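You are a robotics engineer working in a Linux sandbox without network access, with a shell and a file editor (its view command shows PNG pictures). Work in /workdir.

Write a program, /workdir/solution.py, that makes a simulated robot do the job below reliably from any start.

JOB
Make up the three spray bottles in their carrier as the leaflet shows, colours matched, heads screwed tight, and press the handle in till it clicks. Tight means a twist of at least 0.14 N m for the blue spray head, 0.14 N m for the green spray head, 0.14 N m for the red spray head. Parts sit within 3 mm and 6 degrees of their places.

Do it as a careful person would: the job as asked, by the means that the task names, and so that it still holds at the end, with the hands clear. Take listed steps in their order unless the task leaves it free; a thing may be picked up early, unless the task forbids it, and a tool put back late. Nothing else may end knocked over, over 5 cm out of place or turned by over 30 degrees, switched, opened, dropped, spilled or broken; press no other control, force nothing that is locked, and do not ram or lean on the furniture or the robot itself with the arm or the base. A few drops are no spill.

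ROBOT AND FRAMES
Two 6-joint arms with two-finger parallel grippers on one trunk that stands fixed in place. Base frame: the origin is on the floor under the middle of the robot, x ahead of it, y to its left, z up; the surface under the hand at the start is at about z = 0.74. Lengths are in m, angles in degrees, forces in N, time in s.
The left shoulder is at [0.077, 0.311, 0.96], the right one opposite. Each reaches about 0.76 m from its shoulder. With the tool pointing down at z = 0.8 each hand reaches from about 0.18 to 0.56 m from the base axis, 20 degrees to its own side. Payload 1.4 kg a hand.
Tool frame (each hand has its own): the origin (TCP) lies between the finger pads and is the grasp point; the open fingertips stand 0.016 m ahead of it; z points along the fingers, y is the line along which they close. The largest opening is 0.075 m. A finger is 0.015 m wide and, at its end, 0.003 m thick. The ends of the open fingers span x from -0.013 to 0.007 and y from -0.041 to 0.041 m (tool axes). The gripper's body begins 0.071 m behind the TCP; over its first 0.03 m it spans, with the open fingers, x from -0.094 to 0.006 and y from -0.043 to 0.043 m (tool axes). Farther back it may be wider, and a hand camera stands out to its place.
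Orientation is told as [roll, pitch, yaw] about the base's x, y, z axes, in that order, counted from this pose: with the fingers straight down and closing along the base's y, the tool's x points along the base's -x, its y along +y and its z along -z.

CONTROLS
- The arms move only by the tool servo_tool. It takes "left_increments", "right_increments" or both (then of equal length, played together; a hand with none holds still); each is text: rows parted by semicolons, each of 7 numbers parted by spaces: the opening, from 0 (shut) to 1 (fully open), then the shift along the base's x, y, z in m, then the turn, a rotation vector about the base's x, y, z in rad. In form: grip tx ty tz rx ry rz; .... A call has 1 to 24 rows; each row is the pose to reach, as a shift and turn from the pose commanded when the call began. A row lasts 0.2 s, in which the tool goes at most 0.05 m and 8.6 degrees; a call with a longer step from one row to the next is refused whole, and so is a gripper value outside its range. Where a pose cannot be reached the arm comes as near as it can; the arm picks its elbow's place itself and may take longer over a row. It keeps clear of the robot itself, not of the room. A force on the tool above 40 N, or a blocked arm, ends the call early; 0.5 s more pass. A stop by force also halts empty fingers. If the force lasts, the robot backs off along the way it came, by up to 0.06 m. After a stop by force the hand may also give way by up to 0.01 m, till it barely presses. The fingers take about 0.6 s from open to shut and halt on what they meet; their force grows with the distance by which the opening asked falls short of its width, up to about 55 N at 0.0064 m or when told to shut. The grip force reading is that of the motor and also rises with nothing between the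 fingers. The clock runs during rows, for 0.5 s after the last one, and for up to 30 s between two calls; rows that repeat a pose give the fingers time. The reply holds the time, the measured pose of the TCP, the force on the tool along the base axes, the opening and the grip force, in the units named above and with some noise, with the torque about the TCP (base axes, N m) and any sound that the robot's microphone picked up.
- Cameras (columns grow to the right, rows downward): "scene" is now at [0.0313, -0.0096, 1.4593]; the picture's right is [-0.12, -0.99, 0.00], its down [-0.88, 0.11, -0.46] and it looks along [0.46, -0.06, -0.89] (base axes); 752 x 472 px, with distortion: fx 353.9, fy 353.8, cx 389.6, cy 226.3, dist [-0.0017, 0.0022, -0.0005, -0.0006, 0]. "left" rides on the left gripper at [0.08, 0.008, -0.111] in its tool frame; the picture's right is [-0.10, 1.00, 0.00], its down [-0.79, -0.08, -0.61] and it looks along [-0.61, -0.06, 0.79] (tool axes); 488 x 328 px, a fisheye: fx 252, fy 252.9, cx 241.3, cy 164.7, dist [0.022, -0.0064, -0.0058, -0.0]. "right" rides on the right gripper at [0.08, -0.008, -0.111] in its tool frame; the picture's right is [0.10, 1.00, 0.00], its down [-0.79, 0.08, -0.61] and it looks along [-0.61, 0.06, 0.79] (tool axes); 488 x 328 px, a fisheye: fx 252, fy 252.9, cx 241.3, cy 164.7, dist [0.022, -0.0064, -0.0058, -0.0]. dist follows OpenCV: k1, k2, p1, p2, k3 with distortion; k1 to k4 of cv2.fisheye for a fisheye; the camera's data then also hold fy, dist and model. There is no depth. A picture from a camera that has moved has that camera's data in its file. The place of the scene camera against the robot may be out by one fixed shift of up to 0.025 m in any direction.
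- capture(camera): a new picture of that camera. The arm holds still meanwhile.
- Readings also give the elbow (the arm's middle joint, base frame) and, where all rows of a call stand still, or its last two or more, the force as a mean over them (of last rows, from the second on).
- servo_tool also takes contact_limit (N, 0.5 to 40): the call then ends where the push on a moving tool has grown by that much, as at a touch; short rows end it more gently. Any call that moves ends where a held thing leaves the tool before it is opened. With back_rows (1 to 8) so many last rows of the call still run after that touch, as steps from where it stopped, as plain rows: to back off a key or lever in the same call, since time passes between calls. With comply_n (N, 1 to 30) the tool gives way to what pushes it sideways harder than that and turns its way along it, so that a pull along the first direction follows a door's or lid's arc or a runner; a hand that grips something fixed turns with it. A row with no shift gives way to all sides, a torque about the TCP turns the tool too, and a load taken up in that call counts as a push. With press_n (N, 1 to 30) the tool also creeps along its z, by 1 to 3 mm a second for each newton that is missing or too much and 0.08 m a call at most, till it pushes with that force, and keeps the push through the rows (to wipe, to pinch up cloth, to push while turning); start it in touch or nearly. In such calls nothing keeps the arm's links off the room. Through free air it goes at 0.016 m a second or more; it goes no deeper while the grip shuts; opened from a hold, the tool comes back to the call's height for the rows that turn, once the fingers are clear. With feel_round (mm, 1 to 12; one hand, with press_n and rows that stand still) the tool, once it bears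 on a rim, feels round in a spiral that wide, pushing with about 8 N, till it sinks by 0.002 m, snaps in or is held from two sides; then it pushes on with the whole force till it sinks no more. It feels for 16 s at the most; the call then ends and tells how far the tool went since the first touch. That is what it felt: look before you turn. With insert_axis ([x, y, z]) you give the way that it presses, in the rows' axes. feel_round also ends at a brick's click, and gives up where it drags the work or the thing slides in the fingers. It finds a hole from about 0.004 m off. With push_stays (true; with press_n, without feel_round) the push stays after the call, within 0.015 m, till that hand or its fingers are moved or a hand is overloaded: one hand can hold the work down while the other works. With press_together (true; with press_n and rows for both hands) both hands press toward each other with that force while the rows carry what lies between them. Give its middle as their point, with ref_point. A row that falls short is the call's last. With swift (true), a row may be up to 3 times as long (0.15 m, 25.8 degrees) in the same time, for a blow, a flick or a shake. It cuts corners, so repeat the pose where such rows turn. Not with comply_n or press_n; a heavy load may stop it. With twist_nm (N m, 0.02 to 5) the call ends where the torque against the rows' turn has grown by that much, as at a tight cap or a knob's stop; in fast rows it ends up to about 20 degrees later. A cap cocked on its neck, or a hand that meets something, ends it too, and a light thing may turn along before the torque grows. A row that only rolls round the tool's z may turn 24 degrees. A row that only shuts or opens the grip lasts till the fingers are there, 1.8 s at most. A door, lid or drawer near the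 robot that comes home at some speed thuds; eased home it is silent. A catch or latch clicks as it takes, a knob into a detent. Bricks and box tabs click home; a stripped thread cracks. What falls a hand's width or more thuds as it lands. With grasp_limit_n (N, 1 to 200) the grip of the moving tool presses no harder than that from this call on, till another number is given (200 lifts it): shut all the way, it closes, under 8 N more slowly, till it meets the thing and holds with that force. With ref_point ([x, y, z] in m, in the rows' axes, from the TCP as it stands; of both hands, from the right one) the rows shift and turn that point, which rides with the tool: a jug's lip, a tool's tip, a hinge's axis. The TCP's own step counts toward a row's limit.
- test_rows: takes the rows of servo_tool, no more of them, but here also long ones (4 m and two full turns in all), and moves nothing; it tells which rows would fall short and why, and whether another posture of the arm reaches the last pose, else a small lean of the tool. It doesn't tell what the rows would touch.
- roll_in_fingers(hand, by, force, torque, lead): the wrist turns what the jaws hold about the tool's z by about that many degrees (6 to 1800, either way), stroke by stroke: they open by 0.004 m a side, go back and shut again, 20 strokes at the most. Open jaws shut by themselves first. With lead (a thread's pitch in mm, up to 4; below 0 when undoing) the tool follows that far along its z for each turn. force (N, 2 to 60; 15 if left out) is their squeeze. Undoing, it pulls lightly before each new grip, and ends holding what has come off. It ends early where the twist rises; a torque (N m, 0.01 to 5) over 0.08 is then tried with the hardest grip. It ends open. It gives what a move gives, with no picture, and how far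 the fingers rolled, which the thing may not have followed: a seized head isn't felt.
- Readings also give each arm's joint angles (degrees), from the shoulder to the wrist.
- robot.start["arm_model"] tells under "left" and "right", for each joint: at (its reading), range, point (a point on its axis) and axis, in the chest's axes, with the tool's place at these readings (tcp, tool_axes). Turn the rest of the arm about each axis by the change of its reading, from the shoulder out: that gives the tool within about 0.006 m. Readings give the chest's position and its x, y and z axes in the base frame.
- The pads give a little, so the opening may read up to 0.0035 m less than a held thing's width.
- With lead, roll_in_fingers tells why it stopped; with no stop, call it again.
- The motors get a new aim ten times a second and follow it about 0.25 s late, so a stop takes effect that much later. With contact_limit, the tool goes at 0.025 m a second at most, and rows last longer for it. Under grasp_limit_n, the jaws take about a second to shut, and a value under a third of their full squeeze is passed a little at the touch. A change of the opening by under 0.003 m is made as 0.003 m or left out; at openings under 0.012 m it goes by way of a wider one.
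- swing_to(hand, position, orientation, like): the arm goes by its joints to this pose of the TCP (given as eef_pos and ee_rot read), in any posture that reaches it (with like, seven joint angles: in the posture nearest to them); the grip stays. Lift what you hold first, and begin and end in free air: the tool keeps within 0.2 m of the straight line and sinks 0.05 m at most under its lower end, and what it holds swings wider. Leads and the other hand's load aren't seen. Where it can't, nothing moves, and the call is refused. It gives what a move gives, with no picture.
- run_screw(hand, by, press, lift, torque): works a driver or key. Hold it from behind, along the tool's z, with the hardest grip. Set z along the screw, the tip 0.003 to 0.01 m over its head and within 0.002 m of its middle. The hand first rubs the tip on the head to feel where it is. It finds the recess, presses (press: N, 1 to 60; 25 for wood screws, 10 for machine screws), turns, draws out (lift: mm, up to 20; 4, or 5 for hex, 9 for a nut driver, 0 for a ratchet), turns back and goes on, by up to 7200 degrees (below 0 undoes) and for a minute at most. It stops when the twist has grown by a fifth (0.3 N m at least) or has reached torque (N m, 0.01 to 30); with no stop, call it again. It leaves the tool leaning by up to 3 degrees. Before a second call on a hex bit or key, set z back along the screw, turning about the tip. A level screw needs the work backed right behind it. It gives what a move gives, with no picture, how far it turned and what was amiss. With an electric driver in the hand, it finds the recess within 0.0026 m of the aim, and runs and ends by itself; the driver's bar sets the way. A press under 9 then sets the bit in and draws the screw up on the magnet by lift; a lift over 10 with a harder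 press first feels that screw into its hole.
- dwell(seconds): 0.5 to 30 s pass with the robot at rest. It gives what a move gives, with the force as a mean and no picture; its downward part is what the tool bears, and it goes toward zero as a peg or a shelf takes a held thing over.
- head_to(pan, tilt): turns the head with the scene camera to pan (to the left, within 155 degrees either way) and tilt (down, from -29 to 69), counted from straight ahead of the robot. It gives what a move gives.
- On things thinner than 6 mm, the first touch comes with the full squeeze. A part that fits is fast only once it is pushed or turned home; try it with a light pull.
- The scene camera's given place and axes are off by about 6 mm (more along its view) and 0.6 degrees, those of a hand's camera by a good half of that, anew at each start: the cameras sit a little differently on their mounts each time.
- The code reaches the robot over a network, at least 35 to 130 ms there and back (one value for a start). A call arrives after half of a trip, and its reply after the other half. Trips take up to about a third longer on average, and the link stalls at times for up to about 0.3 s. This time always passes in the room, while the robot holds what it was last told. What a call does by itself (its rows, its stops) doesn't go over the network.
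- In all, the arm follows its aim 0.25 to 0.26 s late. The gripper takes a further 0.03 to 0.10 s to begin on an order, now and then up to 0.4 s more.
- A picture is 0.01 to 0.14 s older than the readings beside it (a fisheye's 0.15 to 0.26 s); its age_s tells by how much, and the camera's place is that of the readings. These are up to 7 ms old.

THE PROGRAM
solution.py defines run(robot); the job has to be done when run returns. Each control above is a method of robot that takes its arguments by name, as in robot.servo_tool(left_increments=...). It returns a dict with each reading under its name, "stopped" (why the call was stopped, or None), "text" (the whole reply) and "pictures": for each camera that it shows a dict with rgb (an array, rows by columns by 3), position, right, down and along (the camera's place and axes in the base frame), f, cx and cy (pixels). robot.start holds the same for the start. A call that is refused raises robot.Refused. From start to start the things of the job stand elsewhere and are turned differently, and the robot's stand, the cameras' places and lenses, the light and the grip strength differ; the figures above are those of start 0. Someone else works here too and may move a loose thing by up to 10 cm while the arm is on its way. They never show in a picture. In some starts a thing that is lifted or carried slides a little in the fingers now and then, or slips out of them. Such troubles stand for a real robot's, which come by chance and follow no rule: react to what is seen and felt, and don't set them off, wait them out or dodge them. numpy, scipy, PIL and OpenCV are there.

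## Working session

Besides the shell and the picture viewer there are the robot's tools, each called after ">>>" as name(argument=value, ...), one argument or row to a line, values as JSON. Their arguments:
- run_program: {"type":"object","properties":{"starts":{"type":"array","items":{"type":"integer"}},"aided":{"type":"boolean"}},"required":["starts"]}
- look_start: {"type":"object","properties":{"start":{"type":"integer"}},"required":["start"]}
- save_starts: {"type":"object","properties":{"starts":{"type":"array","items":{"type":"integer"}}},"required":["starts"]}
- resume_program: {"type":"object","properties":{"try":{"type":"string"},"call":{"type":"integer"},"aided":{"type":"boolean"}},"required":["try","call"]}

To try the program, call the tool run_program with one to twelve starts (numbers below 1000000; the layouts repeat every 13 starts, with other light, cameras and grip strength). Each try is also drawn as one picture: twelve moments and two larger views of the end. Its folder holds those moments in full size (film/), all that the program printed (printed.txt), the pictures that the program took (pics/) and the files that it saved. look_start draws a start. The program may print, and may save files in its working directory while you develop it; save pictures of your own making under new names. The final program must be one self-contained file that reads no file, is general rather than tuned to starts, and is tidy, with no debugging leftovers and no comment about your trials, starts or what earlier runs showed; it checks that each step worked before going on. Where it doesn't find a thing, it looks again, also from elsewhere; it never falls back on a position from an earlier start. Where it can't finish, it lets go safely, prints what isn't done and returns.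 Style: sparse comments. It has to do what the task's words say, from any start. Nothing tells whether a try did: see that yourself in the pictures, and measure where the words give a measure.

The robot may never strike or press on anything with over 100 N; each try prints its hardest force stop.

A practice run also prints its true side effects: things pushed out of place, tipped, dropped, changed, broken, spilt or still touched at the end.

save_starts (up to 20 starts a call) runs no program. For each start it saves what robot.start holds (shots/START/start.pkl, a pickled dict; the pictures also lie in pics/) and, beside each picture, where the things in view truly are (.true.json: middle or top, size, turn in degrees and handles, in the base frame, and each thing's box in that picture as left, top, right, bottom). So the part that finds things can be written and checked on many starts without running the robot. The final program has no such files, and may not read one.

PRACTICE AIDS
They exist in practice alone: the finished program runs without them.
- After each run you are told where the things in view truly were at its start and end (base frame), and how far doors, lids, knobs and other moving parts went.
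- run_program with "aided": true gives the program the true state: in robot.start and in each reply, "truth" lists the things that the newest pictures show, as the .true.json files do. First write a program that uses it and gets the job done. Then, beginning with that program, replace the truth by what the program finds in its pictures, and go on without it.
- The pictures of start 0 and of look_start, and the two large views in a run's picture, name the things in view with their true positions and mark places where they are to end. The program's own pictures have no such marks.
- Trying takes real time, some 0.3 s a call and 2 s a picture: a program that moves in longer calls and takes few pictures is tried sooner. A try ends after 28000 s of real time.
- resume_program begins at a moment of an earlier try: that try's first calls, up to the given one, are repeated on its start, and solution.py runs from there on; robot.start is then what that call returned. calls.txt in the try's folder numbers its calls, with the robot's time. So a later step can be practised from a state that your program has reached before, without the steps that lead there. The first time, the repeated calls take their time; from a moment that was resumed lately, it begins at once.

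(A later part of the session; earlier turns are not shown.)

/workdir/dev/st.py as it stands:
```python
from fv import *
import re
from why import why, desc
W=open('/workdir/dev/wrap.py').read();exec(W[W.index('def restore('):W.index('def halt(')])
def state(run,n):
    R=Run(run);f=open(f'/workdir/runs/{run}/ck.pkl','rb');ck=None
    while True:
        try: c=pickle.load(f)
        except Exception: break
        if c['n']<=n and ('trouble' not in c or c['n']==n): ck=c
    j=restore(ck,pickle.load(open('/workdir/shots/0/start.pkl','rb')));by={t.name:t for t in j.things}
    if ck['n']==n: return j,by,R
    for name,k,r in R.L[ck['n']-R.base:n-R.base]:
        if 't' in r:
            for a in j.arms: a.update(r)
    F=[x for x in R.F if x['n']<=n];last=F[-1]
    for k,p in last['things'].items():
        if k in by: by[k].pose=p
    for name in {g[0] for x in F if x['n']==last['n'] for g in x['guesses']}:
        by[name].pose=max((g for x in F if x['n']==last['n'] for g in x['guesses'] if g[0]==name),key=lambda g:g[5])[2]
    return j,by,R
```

View /workdir/runs/049_start64/film.png

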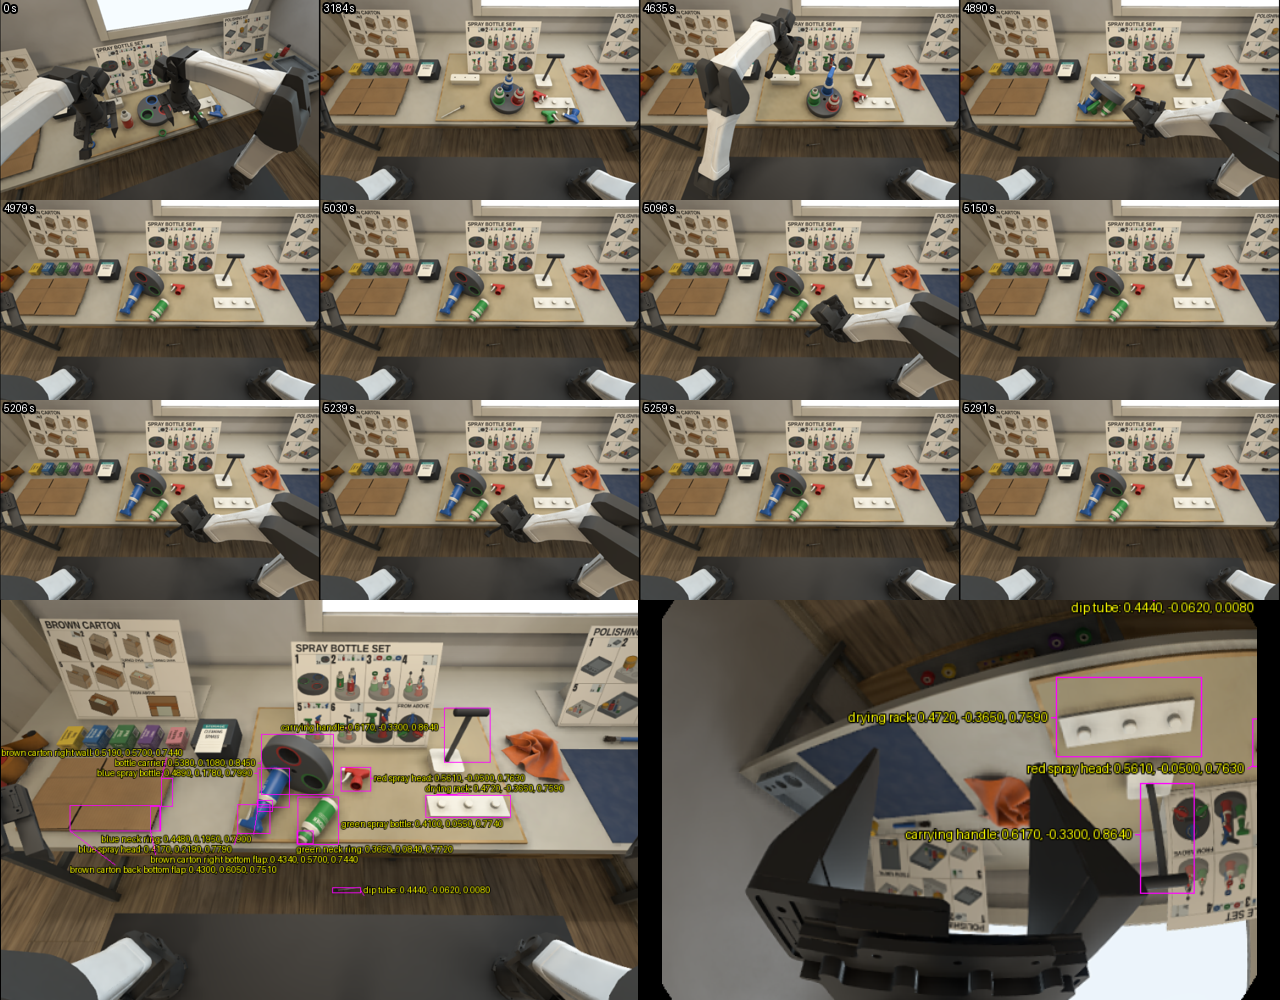

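```bash
cd /workdir/dev; cat fv.py; cat w1.py; cat wrap.py; ls ../runs/049_start64/pics | sed -n 95,150p | tr '\n' ' '
```

```text
from dv import *
import sol
class Run:
    def __init__(s,run):
        s.st,s.L=calls(run);f=open(f'/workdir/runs/{run}/fits.pkl','rb');s.F=[]
        while True:
            try: s.F.append(pickle.load(f))
            except Exception: break
        try: s.base=pickle.load(open(f'/workdir/runs/{run}/ck.pkl','rb'))['n'] if s.st.get('t',1)!=0 else 0
        except Exception: s.base=0
    def picture(s,n):
        name,k,r=s.L[n-1-s.base];return pic(r['pictures'][k['camera']])
    def truth(s,n): return {t['name'].replace('spray ','').replace('neck ','').replace('bottle carrier','carrier').replace('carrying ',''):t for t in s.L[n-1-s.base][2].get('truth') or []}
    def load(s,f):
        class R: start=pickle.load(open('/workdir/shots/0/start.pkl','rb'))
        global J
        if 'J' not in globals(): J=Job(R)
        by={t.name:t for t in J.things};by['bench']=Thing('bench','fixture',BENCH)
        for t in J.things: t.pose=f['things'].get(t.name)
        for c,t in J.bottles.items(): t.shape=BS[c,t.name in f['tubed']]
        views=[View(s.picture(n),p,no,b) for n,p,no,b in f['views']]
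        G=[]
        for n,start,pose,sigma,anchor,score in f['guesses']:
            g=Guess(by[n],start,sigma,anchor);g.pose=pose;g.score=score;G.append(g)
        return G,views,J.known()
    def refit(s,f):
        G,V,T=s.load(f)
        for g in G: g.pose=g.start
        return fit(G,V,T,*f['args'][0],**f['args'][1]),V,T
def overlay(G,V,T,zoom=3,crop=480):
    others=[(t.shape,t.pose) for t in T if all(t is not g.thing for g in G)];out=[]
    for v in V:
        im=draw(v,[(g.thing.shape,g.pose) for g in G],others,zoom);c=v.pixels(apply(G[0].pose,G[0].thing.shape.centre))[0]*zoom
        c=np.clip(c,crop/2,np.array(im.shape[1::-1])-crop/2)
        out.append(cv2.getRectSubPix(im,(crop,crop),tuple(map(float,c))))
    return out
BS={(c,k):bottle_shape(c,k) for c in COLOURS for k in (False,True)}
if __name__=='__main__':
    R=Run(sys.argv[1]);ims=[];lab=[];zoom=float(os.environ.get('Z',2)) if (os:=__import__('os')) else 2
    for a in sys.argv[2:]:
        n,_,k=a.partition(':');c=[f for f in R.F if f['n']==int(n)]
        f=c[int(k)] if k else max([x for x in c if x['guesses'][0][0]==c[0]['guesses'][0][0]],key=lambda f:f['guesses'][0][5])
        o=overlay(*R.load(f),zoom=zoom,crop=400);ims+=o;lab+=['%s %s %.2f'%(a,f['who'],f['guesses'][0][5])]*len(o)
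    montage(ims,min(4,len(ims)),labels=lab)
from st import *
def cks(run):
    f=open(f'/workdir/runs/{run}/ck.pkl','rb');C=[]
    while True:
        try: C.append(pickle.load(f))
        except Exception: return C
st0=pickle.load(open('/workdir/shots/0/start.pkl','rb'))
def job(run,n): 
    j=restore([c for c in cks(run) if c['n']<=n][-1],st0);return j,{t.name:t for t in j.things}
if __name__=='__main__':
  np.set_printoptions(precision=3,suppress=True,linewidth=200)
  for run,n in (('042_start48',712),('042_start48',750),('036_start9',762)):
    j,by=job(run,n);a=j.arms[1];t=by['blue head'];base=a.base+a.errors[6:9]
    print(run,n,'err',a.errors[:9],'centre',t.centre,'r',norm((t.centre-base)[:2]))
    for nm,p in dict(collar=(0,0,8),tail=(-28,0,58),nozzle=(50,0,56),trig=(41,0,4),waist=(0,0,35)).items():
        w=apply(t.pose,np.array(p)*MM)[0];print('  ',nm,w,'r %.3f'%norm((w-base)[:2]))
  floors=split_floors(j.known())[0]
  for z in (.753,.76,.77,.78,.79):
    best=[]
    for r in np.arange(.68,.78,.002):
        yaw,tilt,roll=grid((-20,-10,0,10,20),range(30,91,3),range(-120,121,10))
        p=base*[1,1,0]+[r*math.cos(.05),r*math.sin(.05),z]
        T=shift(*p)@rz(3+yaw)@ry(-tilt)@DOWN@rz(roll)@shift(z=-.016)
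        q=a.solve(T);ok=np.flatnonzero(a.freedom(q)>2.5)
        if len(ok): ok=ok[clearance(a.balls(q[ok],0),floors)>.001]
        if len(ok): best=(r,yaw[ok[0]],tilt[ok[0]],roll[ok[0]],q[ok[0]].round())
    print(z,best)


# ======== development wrapper ========
import os, pickle, time, json, traceback, glob, functools
np.set_printoptions(precision=1, suppress=True, linewidth=220)
cv2.setNumThreads(1)
class Tap:
    def __init__(s, robot):
        s.rb = robot; s.start = robot.start; s.Refused = robot.Refused; s.n = 0; s.truth = {}; s.f = open('calls.pkl', 'wb'); s.last = None; s.t = 0; s.state = robot.start
        pickle.dump(robot.start, s.f)
    def __getattr__(s, name):
        def call(**k):
            s.n += 1
            r = getattr(s.rb, name)(**k)
            for t in r.get('truth') or []: s.truth[t['name'] + (str(t['centre']) if 'tube' in t['name'] else '')] = t
            s.last = r
            if 't' in r: s.t = r['t']; s.state = r
            small = {a: b for a, b in r.items() if a not in ('text', 'pictures')}
            small['pictures'] = {c: {a: (cv2.imencode('.png', b)[1] if a == 'rgb' else b) for a, b in p.items()} for c, p in r.get('pictures', {}).items()}
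            pickle.dump((name, k, small), s.f); s.f.flush()
            odd = {a: b for a, b in r.items() if b and not a.startswith(('left_', 'right_', 'chest', 'head pan')) and a not in ('t', 'truth', 'pictures', 'text') and 'allow' not in a}
            if odd: log('!!', name, str(odd)[:300])
            return r
        return call
class Stop(BaseException): pass
STOP = lambda job: False
plain_run = run
TAP = None; JOB = None; LOG = None; DEPTH = [0]; CKS = [None, 0]; FITS = None
def log(*a): print('%4d %6.1f' % (TAP.n, TAP.t), ' ' * DEPTH[0], *a, file=LOG, flush=True)
def show(x):
    if isinstance(x, Arm): return x.side[0].upper()
    if isinstance(x, Thing): return x.name
    if isinstance(x, (list, tuple)): return '(' + ','.join(filter(None, map(show, x))) + ')' if len(x) < 6 else ''
    if isinstance(x, (float, np.floating)): return '%.3g' % x
    if isinstance(x, (str, int, np.integer, bool, np.bool_)): return str(x)
    return ''
def mmdeg(t): return np.r_[t[:3] * 1e3, t[3:] / DEG]
def trace(cls, name, after=None):
    f = getattr(cls, name)
    def g(self, *a, **k):
        if after is None: log(name, *filter(None, map(show, a)))
        DEPTH[0] += 1
        try: r = f(self, *a, **k)
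        finally: DEPTH[0] -= 1
        if after: log(name, after(self, a, k, r))
        return r
    setattr(cls, name, g)
def gdesc(thing, i):
    G = GRASPS[thing.kind]; p = G.poses[i]; return 'w%.0f t%.0f' % (G.width[i] * 1e3, math.degrees(math.acos(-p[2, 2])) * (1 if p[2, 0] <= 0 else -1))
def instrument():
    for n in 'refresh locate search pick drag hand_over put_down insert let_go press_handle haul set_down measure_carrier recover free_hands'.split(): trace(Job, n)
    trace(Job, 'close_in', lambda s, a, k, r: '%s %s open %.1f' % (show(a[:2]), gdesc(a[1], a[2]), a[0].opening * 1e3))
    trace(Job, 'slide', lambda s, a, k, r: '%s miss %s F %s %s' % (show(a[0]), mmdeg(np.r_[a[0].pose[:3, 3] - a[1][:3, 3], twist_of(a[0].pose @ inv(a[1]))[3:]]), a[0].force, 'CL' if 'contact_limit' in k else '') + (' part %s' % ((a[0].held.pose[:3, 3] - (a[1] @ a[0].hold)[:3, 3]) * 1e3) if a[0].held else ''))
    trace(Job, 'check_seated', lambda s, a, k, r: '%s %s' % (r, None if a[0].pose is None else mmdeg(twist_of(inv(turned_like(seat_pose(a[0], a[1]), a[0].pose)) @ a[0].pose))))
    trace(Job, 'tow', lambda s, a, k, r: '%s F %s' % (show(a[0]), a[0].force))
    trace(Job, 'track_carrier', lambda s, a, k, r: str(s.carrier_moved))
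    trace(Job, 'set_jaws', lambda s, a, k, r: '%s open %.1f' % (show(a), a[0].opening * 1e3))
    trace(Job, 'sight', lambda s, a, k, r: r and '%.2f/%d at %s lean %.0f' % (r.score, r.support, apply(r.pose, r.thing.shape.centre)[0] * 1e3, lean(r.pose)))
    trace(Job, 'withdraw', lambda s, a, k, r: '%s %s F %s' % (show(a[0]), mmdeg(twist_of(inv(a[1]) @ a[0].pose)), a[0].force))
    trace(Job, 'stroke', lambda s, a, k, r: '%s %s %s' % (show(a), r, k))
    trace(Job, 'inspect', lambda s, a, k, r: '%s off %.1f' % (mmdeg(twist_of(inv(WELLS[a[0].colour] @ shift(z=.117)) @ r))[:3], s.off_outward(a[0])) if a[0].kind == 'head' else mmdeg(twist_of(r)))
    trace(Job, 'look', lambda s, a, k, r: show(a[0]) + (' NONE' if r is None else ' %s' % ((r.pose[:3, 3] - a[1].mean(0)) * 100).round()))
    trace(Plan, 'pick', lambda s, a, k, r: show(r) + (' ' + gdesc(s.thing, r[2]) if r[0] < np.inf else '') + str(k))
    def checkpoint(name):
        f = getattr(Job, name)
        def g(self, *a):
            pickle.dump(dict(save(self, name), trouble=True) if name == 'recover' else save(self, name), CKS[0]); CKS[0].flush(); log('=====', name, *map(show, a))
            if STOP(self): raise Stop()
            return f(self, *a)
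        setattr(Job, name, g)
    for n in 'advance screw_on point_outward press_handle recover haul'.split(): checkpoint(n)
    snap = Job.snap
    def snapped(self, arm=None):
        v = snap(self, arm); v.call = TAP.n; v.balls = np.vstack([e.balls(e.q, e.opening) for e in self.arms]); return v
    Job.snap = snapped
    plain = globals()['fit']
    def fitted(guesses, views, things, *a, **k):
        r = plain(guesses, views, things, *a, **k)
        import sys; who = sys._getframe(1).f_code.co_name
        if who in ('<listcomp>', '<genexpr>'): who = sys._getframe(2).f_code.co_name.replace('best_of_these', 'sight')
        if not who.startswith(('detect', 'polish')):
            pickle.dump(dict(n=TAP.n, who=who, guesses=[(g.thing.name, g.start, g.pose, g.sigma, g.anchor, g.score) for g in guesses], args=(a, k), views=[(v.call, v.pose, v.noise, v.balls.astype(np.float32)) for v in views], things={t.name: t.pose for t in things}, tubed=[t.name for t in things if t.kind == 'bottle' and len(t.shape.shades) > 5]), FITS); FITS.flush()
            log('fit', who, ' | '.join('%s %.2f/%d %s' % (g.thing.name, g.score, g.support, mmdeg(np.r_[(apply(g.pose, g.thing.shape.centre) - apply(g.start, g.thing.shape.centre))[0], twist_of(g.pose @ inv(g.start))[3:]])) for g in guesses))
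        return r
    globals()['fit'] = fitted
BASE = {k: len(g.poses) for k, g in GRASPS.items()}
GA = 'poses closed width opening cost firm'.split()
def save(job, k):
    name = lambda t: t and t.name
    return dict(step=k, n=TAP.n, t=TAP.t, key=TAP.state['left_eef_pos'] + TAP.state['right_eef_pos'], bench=job.bench, scene=job.scene_error, heard=job.heard, failed=[(t.name, p, a.side, g) for t, p, a, g in job.failed],
                arms=[{**{a: getattr(arm, a) for a in 'errors given_mount command opening jaws hold grasp lag way play refused readings force torque'.split()}, 'held': name(arm.held)} for arm in job.arms],
                things={t.name: (t.pose, name(t.seat), [r.name for r in t.riders]) for t in job.things}, extra={t.name: (t.turned, t.stalls, t.tight) for t in job.things}, lost={t.name: (list(t.lost), t.refuted, list(t.rested)) for t in job.things}, added={k: [getattr(g, a)[BASE[k]:] for a in GA] for k, g in GRASPS.items()})
def restore(ck, first):
    class R: start = first
    job = Job(R); by = {t.name: t for t in job.things}
    job.bench, job.scene_error, job.heard = ck['bench'], ck['scene'], ck['heard']
    for arm, d in zip(job.arms, ck['arms']): arm.__dict__.update(d); arm.held = by.get(d['held'])
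    for k, vs in ck.get('added', {}).items():
        n0 = (GRASPS[k].cost < IMPROVISED_COST).sum()
        for a, v in zip('poses closed width opening cost firm'.split(), vs): setattr(GRASPS[k], a, np.concatenate([getattr(GRASPS[k], a)[:n0], v]))
    for n, p in ck.get('last', {}).items(): by[n].lost = [] if p is None else [shift(*p - by[n].shape.centre)]
    for n, p in ck.get('lost', {}).items(): by[n].lost, by[n].refuted, by[n].rested = p
    if 'feeder' in ck['things']: del ck['things']['feeder']; ck['extra'].pop('feeder'); job.feeder.pose = job.bench @ FEEDER_PLACE
    by['cloth'].pose = job.bench
    for n, (pose, seat, riders) in ck['things'].items():
        t = by[n]; t.pose, t.seat, t.riders = pose, by.get(seat), [by[r] for r in riders]
        if t.kind == 'tube' and seat: t.seat.shape = bottle_shape(t.seat.colour, True)
    job.failed = [(by[t], p, job.arms[a == 'right'], g) for t, p, a, g in ck.get('failed', [])]
    for n, e in ck.get('extra', {}).items(): by[n].turned, by[n].stalls, by[n].tight = e
    return job
def halt(self):
    import sys
    if not isinstance(sys.exc_info()[1], Stop): FREE(self)
FREE = Job.free_hands; Job.free_hands = halt
def run(robot):
    global TAP, JOB, LOG, FITS
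    TAP = Tap(robot); LOG = open('log.txt', 'w'); FITS = open('fits.pkl', 'wb'); instrument(); t0 = time.time(); first = 0
    res = robot.start.get('t', 1) != 0
    cks = CKS[0] = open('ck.pkl', 'wb')
    try:
        if res:
            ck = min((pickle.load(open(f, 'rb')) for f in glob.glob('/workdir/dev/resume/*.pkl')), key=lambda c: abs(c['t'] - robot.start.get('t', c['t'])) + 1e3 * norm(np.array(c['key']) - (robot.start['left_eef_pos'] + robot.start['right_eef_pos']))); log('resume', ck['n'], ck['t'], robot.start.get('t')); job = restore(ck, pickle.load(open('/workdir/shots/0/start.pkl', 'rb'))); job.robot = TAP; TAP.n = ck['n']; TAP.t = ck['t']
            TAP.state = dict(left_eef_pos=ck['key'][:3], right_eef_pos=ck['key'][3:])
            if 'experiment' in globals(): experiment(job)
            else:
                if 'trouble' in ck: job.recover()
                todo = job.stages; done = lambda t: t.func.__name__ == 'fit_tube' and any(x.seat is t.args[0] for x in job.tubes) or t.func.__name__ == 'complete' and t.args[0].seat and t.args[0].kind in ('bottle', 'ring')
                job.stages = lambda: ([t for t in ts if not done(t)] for ts in todo())
                job.make_up(); job.free_hands(); print('undone', job.undone())
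        elif 'experiment' in globals():
            job = Job(TAP); job.prepare(); experiment(job)
        else: plain_run(TAP)
    except Stop: print('STOP')
    except Exception: print(traceback.format_exc()[-900:])
    print(TAP.n, 'calls, t %.0f, real %.0f, cpu %.0f' % (TAP.t, time.time() - t0, time.process_time()))
_print = print
def print(*a, **k):
    _print(*a, **k)
    if 'file' not in k and LOG: log('PRINT', *a)
1044_left.json 1044_left.png 1046_left.json 1046_left.png 104_right.json 104_right.png 1051_left.json 1051_left.png 1054_right.json 1054_right.png 1057_right.json 1057_right.png 1058_left.json 1058_left.png 105_left.json 105_left.png 1061_right.json 1061_right.png 1063_right.json 1063_right.png 1064_left.json 1064_left.png 1071_right.json 1071_right.png 1073_right.json 1073_right.png 1074_left.json 1074_left.png 1115_scene.json 1115_scene.png 1118_scene.json 1118_scene.png 1121_right.json 1121_right.png 1123_right.json 1123_right.png 1124_left.json 1124_left.png 1218_scene.json 1218_scene.png 1221_scene.json 1221_scene.png 1224_right.json 1224_right.png 1226_right.json 1226_right.png 1227_left.json 1227_left.png 1230_right.json 1230_right.png 1233_right.json 1233_right.png 1234_left.json 1234_left.png 1321_scene.json 1321_scene.png 
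```

```bash
cd /workdir/dev; cat src/40_vision.py
```

```text
# ---------------------------------------------------------------- vision

LIGHT, YELLOW = 3, 4
CHANNELS = np.array([[1, -.5, -.5], [-.5, 1, -.5], [-.5, -.5, 1], [.3, .4, .3], [.7, .3, -1]], np.float32)
HAND_VIEW_NOISE, OTHER_VIEW_NOISE, SCENE_VIEW_NOISE = spread(.5, .12), spread(1.8, .25), spread(2.5, .3)


def contrast(inside, outside):
    """The channel that tells two shades apart, and its sign (0 if it may go either way)."""
    if inside in COLOURS or outside in COLOURS:
        return (inside, 1) if inside in COLOURS else (outside, -1)
    if min(inside, outside) <= GREY:
        return LIGHT, -1 if inside < outside else 1
    if BEIGE in (inside, outside):
        return YELLOW, 1 if inside == BEIGE else -1
    return LIGHT, 0


CONTRAST = np.array([[contrast(a, b) for b in range(8)] for a in range(8)])


class View:
    """A picture, the pose of its camera, and what of the robot stands in it."""

    def __init__(self, picture, pose, noise, balls):
        self.picture, self.pose, self.noise = picture, pose, noise
        self.rgb = np.ascontiguousarray(picture['rgb'])
        self.height, self.width = self.rgb.shape[:2]
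        self.focal = np.array([picture['f'], picture.get('fy', picture['f'])])
        self.middle = np.array([picture['cx'], picture['cy']])
        self.fisheye = picture.get('model') == 'fisheye'
        self.dist = np.array(picture.get('dist', np.zeros(5)), float)
        self.level = max(40.0, np.percentile(self.rgb[::8, ::8, 1], 80))
        self.soft = self.soft_masks()
        self.robot = np.full((self.height, self.width), 9, np.float32)
        local = apply(inv(pose), balls[:, :3])
        depth = norm(local)
        pixels = self.project(local)
        for i in np.argsort(-depth):
            if local[i, 2] > balls[i, 3] * .8 and depth[i] > .045 and abs(pixels[i]).max() < 3000:
                radius = self.focal[0] * (balls[i, 3] + .002) / (depth[i] if self.fisheye else local[i, 2])
                cv2.circle(self.robot, tuple(map(int, pixels[i].round())), int(radius * 1.1 + 1), float(depth[i]), -1)

    def soft_masks(self):
        """Per channel, a picture in which a clear step of that channel is one of 100."""
        image = cv2.GaussianBlur(self.rgb.astype(np.float32), (0, 0), .6)
        bright = image[::6, ::6].reshape(-1, 3)
        bright = bright[(bright.min(1) > .6 * bright.max(1)) & (bright[:, 1] > .6 * self.level)]
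        if len(bright) > 50:
            image *= (np.median(bright / bright[:, 1:2], 0) / [1.04, 1, .93]) ** -.7
        r, g, b = cv2.split(image + .06 * self.level)
        masks = [np.clip(((r - g - abs(g - b)) / r - .17) / .17, 0, 1),
                 np.clip(((g - np.maximum(r, b)) / g - .08) / .13, 0, 1),
                 np.clip(((b - np.maximum(r, g)) / b - .11) / .15, 0, 1),
                 np.log((r + g + b) / 3 / self.level) / .35,
                 np.clip((r - b) / r, -.05, .32) / .1]
        return (np.stack(masks) * 100).astype(np.int16)

    def project(self, local):
        k = self.dist
        if self.fisheye:
            radius = np.hypot(local[:, 0], local[:, 1]) + 1e-12
            angle = np.arctan2(radius, local[:, 2])
            s = np.minimum(angle, 1.3) ** 2
            flat = local[:, :2] * (angle * (1 + s * (k[0] + s * (k[1] + s * (k[2] + s * k[3])))) / radius)[:, None]
        else:
            flat = local[:, :2] / np.maximum(local[:, 2:], 1e-3)
            s = np.minimum((flat * flat).sum(1), 3)[:, None]
            flat = flat * (1 + s * (k[0] + s * (k[1] + s * k[4])) + 2 * (flat @ k[[3, 2]])[:, None]) + s * k[[3, 2]]
        return flat * self.focal + self.middle

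    def pixels(self, points):
        return self.project(apply(inv(self.pose), points))

    def ray(self, pixel):
        flat = (pixel - self.middle) / self.focal
        for _ in range(4):
            angle = norm(flat) + 1e-12
            local = np.r_[flat * math.sin(angle) / angle, math.cos(angle)] if self.fisheye else np.r_[flat, 1]
            flat = flat + (pixel - self.project(local[None])[0]) / self.focal
        return self.pose[:3, :3] @ unit(local)

    def shows(self, pixels, depth, border=3):
        inside = ((pixels > border) & (pixels < [self.width - border - 1, self.height - border - 1])).all(1)
        u, v = np.where(inside[:, None], pixels, 0).round().astype(int).T
        return inside & (self.robot[v, u] > depth + .004)


def first_hits(eye, rays, scene):
    """Where each ray first meets one of the (shape, pose) pairs, and the shade there."""
    reach, shade = np.full(len(rays), np.inf), np.full(len(rays), UNKNOWN)
    ways = unit(rays)
    for shape, pose in scene:
        to_centre = pose[:3, :3] @ shape.centre + pose[:3, 3] - eye
        near = np.flatnonzero(to_centre @ to_centre - np.maximum(ways @ to_centre, 0) ** 2 < shape.radius ** 2)
        if len(near):
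            hit, tone = shape.cast((eye - pose[:3, 3]) @ pose[:3, :3], rays[near] @ pose[:3, :3])
            shade[near] = np.where(hit < reach[near], tone, shade[near])
            reach[near] = np.minimum(hit, reach[near])
    return reach, shade


class Outline:
    """Samples along the edges that a posed shape should show in a view."""

    def __init__(self, view, shape, pose, others, camera=None):
        camera = view.pose if camera is None else camera
        eye = camera[:3, 3]
        sight = shape.points - (eye - pose[:3, 3]) @ pose[:3, :3]
        on = np.flatnonzero((shape.face_a * sight).sum(1) * (shape.face_b * sight).sum(1) < 0)
        out = np.cross(shape.along[on], unit(sight[on]))
        length = norm(out)
        out = unit(out) * np.sign((out * (shape.face_a[on] + shape.face_b[on])).sum(1))[:, None] @ pose[:3, :3].T
        points, shade = apply(pose, shape.points[on]), shape.edge_shades[on]
        depth = norm(points - eye)
        rays = points + out * .0008 - eye
        reach, behind = first_hits(eye, rays, [(shape, pose)])
        own = np.flatnonzero(((reach - 1) * depth > -.002) & (behind != shade))
        points, out, shade, depth, length = points[own], out[own], shade[own], depth[own], length[own]
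        other_reach, other = first_hits(eye, rays[own], others)
        behind = np.where(other_reach < reach[own], other, behind[own])
        to_camera = inv(camera)
        pixels = view.project(apply(to_camera, points))
        step = (view.project(apply(to_camera, points + out * MM)) - pixels) / MM
        scale = norm(step) + 1e-9
        weight = np.minimum(length * scale / 2, 1.5) * np.where(shade == WHITE, .5, 1)
        leeway = np.where((other <= BLUE) | (other == WHITE), .0025, .008)
        seen = view.shows(pixels, depth) & ((1 - other_reach) * depth < leeway) & (behind != shade)
        self.total = weight.sum() + 1e-9
        self.points, self.out, self.pixels, self.scale = points[seen], out[seen], pixels[seen], scale[seen]
        self.normal, self.weight = step[seen] / self.scale[:, None], weight[seen]
        self.channel, self.sign = CONTRAST[shade[seen], behind[seen]].T
        self.view, self.share = view, self.weight.sum() / self.total
        self.trust = self.share / (.25 + .75 * self.share)

    def match(self, radius=0.0):
        """How well the edges stand in the picture (0 to 1) at the best pixel shift within radius (m)."""
        if len(self.weight) < 6:
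            return 0.0, np.zeros(2)
        view, scale = self.view, np.median(self.scale)
        pitch = max(1.0, radius * scale / 11)
        span = np.arange(-int(radius * scale / pitch), int(radius * scale / pitch) + 1) * pitch
        shifts = np.stack(np.meshgrid(span, span), -1).reshape(-1, 2).round()
        shifts = shifts[norm(shifts) <= radius * scale + 1]
        some = slice(None, None, 1 + len(self.weight) // 90 if radius else 1)
        gap = self.normal[some] * max(1.5, .0015 * scale, pitch * .8)
        offsets = (shifts @ [1, view.width]).astype(int)[:, None] + self.channel[some] * view.width * view.height
        sides = (((self.pixels[some] + side * gap).round() @ [1, view.width]).astype(int) for side in (-1, 1))
        inner, outer = (view.soft.take(side + offsets, mode='clip') for side in sides)
        step = np.where(self.sign[some] == 0, 2 * abs(inner - outer), self.sign[some] * (inner - outer))
        scores = np.clip(step / 100, -.5, 1) @ self.weight[some] / self.weight[some].sum()
        best = np.argmax(scores - .02 * norm(shifts) / (radius * scale + 1))
        return scores[best] * self.trust, shifts[best]

    def search(self, window, offset):
        """Distance (px) along each normal to the edge in the picture, and how clear that edge is (0 to 1)."""
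        span = np.arange(-window - 1, window + 1.01, .5)
        where = ((self.pixels + offset)[:, None] + self.normal[:, None] * span[:, None]).astype(np.float32)
        colours = cv2.remap(self.view.rgb, where, None, cv2.INTER_LINEAR, borderMode=cv2.BORDER_REPLICATE)
        profile = (colours @ CHANNELS[self.channel][:, :, None])[..., 0]
        drop = profile[:, :-2] - profile[:, 2:]
        drop = np.where(self.sign[:, None] == 0, abs(drop), drop * self.sign[:, None]) / self.view.level
        rows = np.arange(len(drop))
        peak = 1 + (drop[:, 1:-1] * (1 - .5 * (span[2:-2] / window) ** 2)).argmax(1)
        height = drop[rows, peak]
        around = np.clip(peak[:, None] + np.arange(-3, 4), 0, drop.shape[1] - 1)
        mass = np.maximum(drop[rows[:, None], around] - .5 * height[:, None], 0) + 1e-9
        distance = (span[1:-1][around] * mass).sum(1) / mass.sum(1)
        return distance + self.normal @ offset, np.clip((height - .012) / .06, 0, 1)


class Guess:
    """A pose with its uncertainty, stated in the axes of an anchor frame."""

    def __init__(self, thing, pose, sigma, anchor=None):
        self.thing, self.start, self.sigma = thing, pose, sigma
        self.anchor = shift(*pose[:3, 3]) if anchor is None else anchor
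        self.pose, self.covariance = pose, np.diag(sigma ** 2)
        self.score = self.agreement = self.support = 0.0

    @property
    def borne_out(self):
        """Whether what shows of the thing, be it little, stands in the pictures."""
        return self.agreement > .3 and self.support > 12

    @property
    def evidence(self):
        return (self.score - .2) * self.support ** .5


def lever(outline, frame):
    out = outline.out @ frame[:3, :3]
    return np.c_[out, np.cross(apply(inv(frame), outline.points), out)] * outline.scale[:, None]


def fit(guesses, views, things, radius=0.0, windows=(5, 4, 3, 2.5, 2, 2)):
    """Moves the guesses till their outlines lie on the edges in the views; radius (m) is for a first coarse shift."""
    fixed = [(t.shape, t.pose) for t in things if t.pose is not None and all(t is not g.thing for g in guesses)]
    sigma = np.concatenate([g.sigma for g in guesses] + [np.r_[view.noise, .25] for view in views])
    state = np.zeros(len(sigma))

    def outlines():
        for i, j in product(range(len(guesses)), range(len(views))):
            first = 6 * len(guesses) + 7 * j
            camera = views[j].pose @ pose_of(state[first:first + 6])
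            others = fixed + [(g.thing.shape, g.pose) for g in guesses if g is not guesses[i]]
            outline = Outline(views[j], guesses[i].thing.shape, guesses[i].pose, others, camera)
            if len(outline.weight) > 5:
                yield guesses[i], outline, camera, np.r_[6 * i:6 * i + 6, first:first + 7]

    normal = np.diag(sigma ** -2.0)
    for count, window in enumerate(windows):
        blocks = []
        for guess, outline, camera, index in outlines():
            offset = outline.match(radius)[1] if radius and not count else np.zeros(2)
            distance, clear = outline.search(window, offset)
            frame = guess.pose @ inv(guess.start) @ guess.anchor
            jacobian = np.c_[lever(outline, frame), -lever(outline, camera), np.ones(len(clear))]
            blocks.append((index, jacobian, distance - state[index[-1]], clear * outline.weight, offset.any()))
        step = np.zeros(len(sigma))
        for rounds, tolerance in enumerate((window, window / 2.5, window / 4)):
            normal, gradient = np.diag(sigma ** -2.0), -state / sigma ** 2
            for index, jacobian, distance, weight, shifted in blocks:
                miss = (distance - jacobian @ step[index]) * (rounds > 0 or not shifted)
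                weighted = jacobian.T * (weight / (1 + (miss / tolerance) ** 2) ** 2 / (.35 * window) ** 2)
                normal[np.ix_(index, index)] += weighted @ jacobian
                gradient[index] += weighted @ distance
            step = np.linalg.solve(normal, gradient)
        state += step
        for i, guess in enumerate(guesses):
            guess.pose = guess.anchor @ pose_of(state[6 * i:6 * i + 6]) @ inv(guess.anchor) @ guess.start
    covariance = np.linalg.inv(normal)
    for i, guess in enumerate(guesses):
        guess.covariance = covariance[6 * i:6 * i + 6, 6 * i:6 * i + 6]
        guess.score = guess.agreement = guess.support = 0.0
    for guess, outline, _, _ in outlines():
        score, weight = outline.match()[0], outline.weight.sum()
        guess.support += weight
        guess.score += (score - guess.score) * weight / guess.support
        guess.agreement += (score / outline.trust - guess.agreement) * weight / guess.support
    return guesses


def covered(view, things):
    """A mask of where these things stand in a view."""
    mask = np.zeros((view.height, view.width), np.uint8)
    for thing in things:
        local = apply(inv(view.pose) @ thing.pose, thing.shape.points)
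        local = local[local[:, 2] > .3 * norm(local)]
        if len(local):
            cv2.fillConvexPoly(mask, cv2.convexHull(view.project(local).round().astype(np.int32)), 1)
    return cv2.dilate(mask, np.ones((5, 5), np.uint8)) > 0


def blobs(view, colour, known=()):
    """Middle, radius and area (px) of each patch of a colour, and of what is left of it beside the known things."""
    mask = cv2.morphologyEx((view.soft[colour] > 50).astype(np.uint8), cv2.MORPH_CLOSE, np.ones((3, 3), np.uint8))
    rest, found = mask * ~covered(view, [t for t in known if colour in t.shape.shades]), {}
    for picture in (mask, rest):
        _, _, stats, middles = cv2.connectedComponentsWithStats(picture)
        for stat, middle in zip(stats[1:], middles[1:]):
            found[tuple(stat)] = middle, max(stat[2:4]) / 2, stat[4]
    return [blob for blob in found.values() if blob[2] >= 10]


def on_level(view, pixel, height):
    ray, eye = view.ray(pixel), view.pose[:3, 3]
    return eye + ray * (height - eye[2]) / min(ray[2], -.02)


YAWS = rz(np.arange(0, 360, 15))
# For each coloured kind: resting poses over the board, and the leeway in them.
RESTS = {'ring': ([np.eye(4)], spread((20, 20, 3), (9, 9, 1))),
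         'bottle': ([np.eye(4), *(shift(z=.022) @ YAWS @ ry(90))], spread((20, 20, 4), (1.5, 1.5, 10))),
         'head': ([*(shift(z=.008) @ YAWS), *(shift(z=.019) @ YAWS @ rx(97)), *(shift(z=.019) @ YAWS @ rx(-97))],
                  spread((20, 20, 5), (8, 8, 12)))}
# For each coloured kind: the height of the middle of its coloured patch, and that patch's radius.
PATCHES = {'ring': (.0055, .02), 'bottle': (.048, .036), 'head': (.036, .036)}
# For each kind of rod: the length of its stem, whether that is light, and points in its dark end.
RODS = {'tube': (.112, True, box((0,), (0,), (118, 123, 128, 134)) * MM),
        'handle': (.2, False, box(range(-36, 37, 12), (0,), (210,)) * MM)}


def patches(thing, view, others, allowed):
    """The pixel of each patch that may be a part, and how far off its middle that may be."""
    eye, wanted = view.pose[:3, 3], PATCHES[thing.kind][1]
    for pixel, size, area in blobs(view, thing.colour, others):
        place = on_level(view, pixel, BOARD_TOP + .02)
        metres = norm(place - eye) / view.focal[0]
        if allowed(place) and 6e-5 < area * metres ** 2 < .02:
            yield pixel, .012 + abs(size * metres - wanted)


def detect(thing, view, things, allowed):
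    """Guesses, best first, of where a loose part rests on the board in a view."""
    rests, sigma = RESTS[thing.kind]
    others, guesses = [t for t in things if t is not thing], []
    scene = [(t.shape, t.pose) for t in others]
    for pixel, radius in patches(thing, view, others, allowed):
        found = []
        for rest in rests:
            spot = (rest @ shift(z=PATCHES[thing.kind][0]))[:3, 3]
            pose = shift(*(on_level(view, pixel, BOARD_TOP + spot[2]) - spot)) @ rest
            score, offset = Outline(view, thing.shape, pose, scene).match(radius)
            place = on_level(view, pixel + offset, BOARD_TOP + spot[2])
            if score > .15 and allowed(place):
                guess = Guess(thing, shift(*(place - spot)) @ rest, sigma, shift(*place))
                found.append((score + .15 * (rest is rests[0]), guess))
        guesses += [fit([guess], [view], things)[0] for _, guess in sorted(found, key=lambda item: -item[0])[:3]]
    return sorted(guesses, key=lambda guess: -guess.evidence)


def detect_leaning(thing, views, things, allowed):
    """Rough poses of a part that may lean on anything, from where the rays to its patch meet in two views."""
    others, meetings, found = [t for t in things if t is not thing], [], []
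    scene, (height, radius) = [(t.shape, t.pose) for t in others], PATCHES[thing.kind]
    eyes = np.array([view.pose[:3, 3] for view in views])
    sights = [[(view.ray(pixel), size / view.focal[0]) for pixel, size, _ in blobs(view, thing.colour, others)]
              for view in views]
    for pair in product(*sights):
        rays, sizes = map(np.array, zip(*pair))
        depths = np.linalg.lstsq(rays.T * [1, -1], eyes[1] - eyes[0], rcond=None)[0]
        ends = eyes + rays * depths[:, None]
        gap, misfit = norm(ends[0] - ends[1]), abs(sizes * depths / radius - 1).max()
        if gap < .007 + radius / 4 and misfit < .8 and -.02 < ends[0, 2] - BOARD_TOP < .2 and allowed(ends[0]):
            meetings.append((gap / radius + misfit, shift(*ends.mean(0))))
    for _, place in sorted(meetings, key=lambda meeting: meeting[0])[:3]:
        turns = Rotation.from_quat(RANDOM.normal(size=(700, 4))).as_rotvec()
        poses = np.array([place @ pose_of(np.r_[0, 0, 0, vector]) for vector in turns])
        for scatter in (12, 6, 3, 0):
            tried = poses @ shift(z=-height)
            tried = tried[apply(tried, thing.shape.skin)[..., 2].min(1) > BOARD_TOP - .025]
            scores = [sum(Outline(view, thing.shape, pose, scene).match(min(.02, radius / 2))[0] for view in views)
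                      for pose in tried]
            best = tried[np.argsort(scores)[::-1][:6]]
            nudges = [pose_of(np.r_[0, 0, 0, RANDOM.normal(size=3) * scatter * DEG * (i > 1)]) @ rz(180 * i)
                      for i in range(18)]
            poses = (best[:, None] @ shift(z=height) @ np.array(nudges)).reshape(-1, 4, 4)
        found += list(best[:4])
    return found


def streak_gauge(views, place, light, things):
    """A function that rates points (0 to 1) by whether all views show a thin light, or dark, thing there."""
    maps = []
    for view in views:
        step = (.007 if light else .016) * view.focal[0] / norm(place - view.pose[:3, 3])
        tone = view.rgb.min(2) if light else view.rgb.max(2)
        tone = cv2.GaussianBlur(tone + np.float32(.1 * view.level), (0, 0), .5 + step / 12)
        tone = np.log(tone) * (1 if light else -1)
        offsets = (step * rz(np.arange(0, 180, 15))[:, :2, 0]).round().astype(int)
        sides = np.min([np.maximum(np.roll(tone, offset, (0, 1)), np.roll(tone, -offset, (0, 1)))
                        for offset in offsets], 0)
        streak = np.clip((tone - sides - (.04 if light else .15)) / (.16 if light else .3), 0, 1)
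        streak = np.where(covered(view, things), np.minimum(streak, .3), streak)
        if not light:
            dark = (view.soft[LIGHT] < -90) & (view.soft[:LIGHT].max(0) < 60) & (view.soft[YELLOW] < 150)
            streak = dark * (.5 + .5 * streak)
        maps.append(cv2.GaussianBlur(streak if view.fisheye else cv2.dilate(streak, None), (0, 0), .5 + step / 8))

    def gauge(points):
        flat, total = points.reshape(-1, 3), 1
        for view, streak in zip(views, maps):
            pixels = view.pixels(flat)
            seen = view.shows(pixels, norm(flat - view.pose[:3, 3]))
            u, v = np.where(seen[:, None], pixels, 0).round().astype(int).T
            total = total * (.08 + np.where(seen, streak[v, u], .3))
        return total.reshape(points.shape[:-1]) ** (1.5 / len(views))

    return gauge


def detect_rod(thing, views, things, place):
    """Rough poses, best first, of a tube or the handle that rests anyhow within 0.2 m of a place."""
    length, light, dark_end = RODS[thing.kind]
    solid = split_floors([t for t in things if t is not thing])[1]
    small, top = [t for t in solid if t.shape.radius < .3], .12 if len(views) > 1 else .02
    stem, end = (streak_gauge(views, place, shade, small) for shade in (light, False))
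    seeds = np.r_[place[:2], BOARD_TOP] + RANDOM.uniform([-.2, -.2, -.01], [.2, .2, top], (500000, 3))
    seeds = seeds[cheapest(-stem(seeds), 12000)]
    seeds = seeds[clearance(as_balls(seeds[:, None]), solid, .004) > .002][:3000]
    a, b = seeds[RANDOM.integers(len(seeds), size=(2, 150000))]
    pairs = np.flatnonzero((abs(norm(b - a) / length - .6) < .35) & (abs(unit(b - a)[:, 2]) < .9))[:25000]
    middles, ways = (a + b)[pairs] / 2, unit(b - a)[pairs]
    along = np.linspace(.03, .97, 14)[:, None] * length
    scores, found = stem(middles[:, None] + ways[:, None] * (along - length / 2)).mean(1), []
    offset, roll = grid(np.arange(-1.1, .1, .04) * length, range(0, 1 if light else 180, 12))
    bones = np.r_[along * [0, 0, 1], dark_end]
    for _ in range(10 if len(pairs) else 0):
        middle, way = middles[scores.argmax()], ways[scores.argmax()]
        scores[(norm(np.cross(middles - middle, way)) < .01) & (abs(ways @ way) > .98)] = 0
        for axis in (way, -way):
            poses = shift(*middle) @ rz(bearing(axis)) @ ry(math.acos(axis[2]) / DEG) @ shift(z=offset) @ rz(roll)
            points = apply(poses, bones)
            total = stem(points[:, :len(along)]).mean(1) + .5 * end(points[:, len(along):]).mean(1)
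            total -= .3 * stem(apply(poses, box((0,), (0,), (-.02, -.01)))).mean(1)
            total[abs(points[..., 2].min(1) - BOARD_TOP - .01) > .05] = 0
            total[clearance(as_balls(points), solid, .004) < -.004] = 0
            found.append((total.max(), poses[total.argmax()]))
    return [pose for score, pose in sorted(found, key=lambda item: -item[0])[:10] if score > .1]


def polish(thing, poses, views, things):
    """Fits rough poses of a part, and then poses scattered round the best ones. Returns the guesses, best first."""
    guesses, middle = [], shift(*thing.shape.centre)
    for _ in range(4):
        for pose in poses:
            guess = Guess(thing, pose, spread(15, 10), pose @ middle)
            guesses += fit([guess], views, things, .012, (10, 7, 5, 4, 3, 2, 2))
        guesses.sort(key=lambda guess: -guess.evidence)
        nudges = [middle @ pose_of(RANDOM.normal(size=6) * spread((4, 4, 12), (6, 6, 25))) @ inv(middle)
                  for _ in range(12)]
        poses = [guess.pose @ nudge for guess, nudge in zip(guesses[:3] * 4, nudges)]
    return guesses


def right_way_round(guess, views, things):
    """Of a guess at a bottle and the same one end for end, the one whose faint white ends show better."""
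    scene = [(t.shape, t.pose) for t in things if t is not guess.thing]

    def ends_shown(guess):
        shown = total = 1e-9
        for view in views:
            outline = Outline(view, guess.thing.shape, guess.pose, scene)
            weight = outline.weight * (abs(apply(inv(guess.pose), outline.points)[:, 2] - .0513) > .0435)
            if weight.any():
                distance, clear = outline.search(3, np.zeros(2))
                shown += weight @ (np.minimum(1, 3 * clear) * np.exp(-(distance / 1.3) ** 2))
                total += weight.sum()
        return shown / (total + 1)

    twin = Guess(guess.thing, guess.pose @ shift(z=.1026) @ rx(180), spread(4, 4), guess.pose @ shift(z=.0513))
    return max(guess, fit([twin], views, things, .008)[0], key=ends_shown)


def detect_carrier(carrier, view, things):
    """The carrier, found by its three coloured rims."""
    eye, top = view.pose[:3, 3], BOARD_TOP + .04
    rims = []
    for colour in COLOURS:
        places = [(on_level(view, pixel, top), size) for pixel, size, _ in blobs(view, colour)]
        rims.append([place[:2] for place, size in places if .016 < size * norm(place - eye) / view.focal[0] < .07])
    model = np.array([complex(*WELLS[colour][:2, 3]) for colour in COLOURS])
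    found = []
    for a, b in ((0, 1), (1, 2), (2, 0)):
        for first, second in product(rims[a], rims[b]):
            turned = complex(*(second - first)) / (model[b] - model[a])
            if abs(abs(turned) - 1) < .3:
                middle = complex(*(first + second)) / 2 - turned * (model[a] + model[b]) / 2
                scaled = eye + (np.array([middle.real, middle.imag, top]) - eye) / abs(turned) ** .5
                pose = shift(*scaled) @ rz(np.angle(turned, deg=True)) @ shift(z=-.04)
                found.append((Outline(view, CARRIER, pose, []).match(.012)[0], pose))
    found.sort(key=lambda item: -item[0])
    guesses = [fit([Guess(carrier, pose, spread(30, (5, 5, 10)), pose)], [view], things, .012, (9, 7, 5, 4, 3, 2, 2))[0]
               for _, pose in found[:2]]
    return max(guesses, key=lambda guess: guess.score, default=None)


def detect_bench(view, carrier):
    """The bench's frame, found by the outlines of its board and stands."""
    bench, found = Thing('bench', 'fixture', BENCH), []
    for yaw in range(-60, 61, 3):
        pose = shift(*carrier.pose[:2, 3], BOARD_TOP) @ rz(yaw) @ shift(.11)
        score, offset = Outline(view, BENCH, pose, [(CARRIER, carrier.pose)]).match(.11)
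        place = on_level(view, view.pixels(pose[None, :3, 3])[0] + offset, BOARD_TOP)
        found.append((score, Guess(bench, shift(*place) @ rz(yaw), spread((30, 30, 2), (.3, .3, 5)))))
    found.sort(key=lambda item: -item[0])
    guesses = [fit([guess], [view], [carrier], 0, (12, 10, 8, 6, 4, 3, 2))[0] for _, guess in found[:5]]
    return max(guesses, key=lambda guess: guess.score)


def calibrate(sightings, carrier_pose):
    """Fits the arms' errors and the carrier's pose to (arm, readings, view, guess) sightings of the carrier."""
    arms = list({arm: None for arm, *_ in sightings})
    data = [(arm, readings + arm.sag(readings), inv(view.pose) @ guess.pose,
             np.linalg.cholesky(np.linalg.inv(guess.covariance + np.diag(spread(.3, .08) ** 2))).T)
            for arm, readings, view, guess in sightings]

    def adopt(x):
        for i, arm in enumerate(arms):
            arm.errors = x[3 + 15 * i:18 + 15 * i] * Arm.ERRORS
        return carrier_pose @ shift(*x[:2] * .02) @ rz(x[2] * 2)

    def misses(x):
        pose = adopt(x)
        return np.array([root @ twist_of(inv(arm.tool(q + arm.errors[:6]) @ arm.mount @ seen) @ pose)
                         for arm, q, seen, root in data])

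    x = np.zeros(3 + 15 * len(arms))
    for tolerance in (300, 60, 20, 8, 5, 5):
        miss = misses(x)
        weight = (1 / np.hypot(1, norm(miss) / tolerance)).repeat(6)
        jacobian = np.array([(misses(x + step) - miss).ravel() * 1e3 * weight for step in np.eye(len(x)) * 1e-3])
        x -= np.linalg.solve(jacobian @ jacobian.T + np.eye(len(x)), jacobian @ (miss.ravel() * weight) + x)
    return norm(misses(x)), adopt(x)
```

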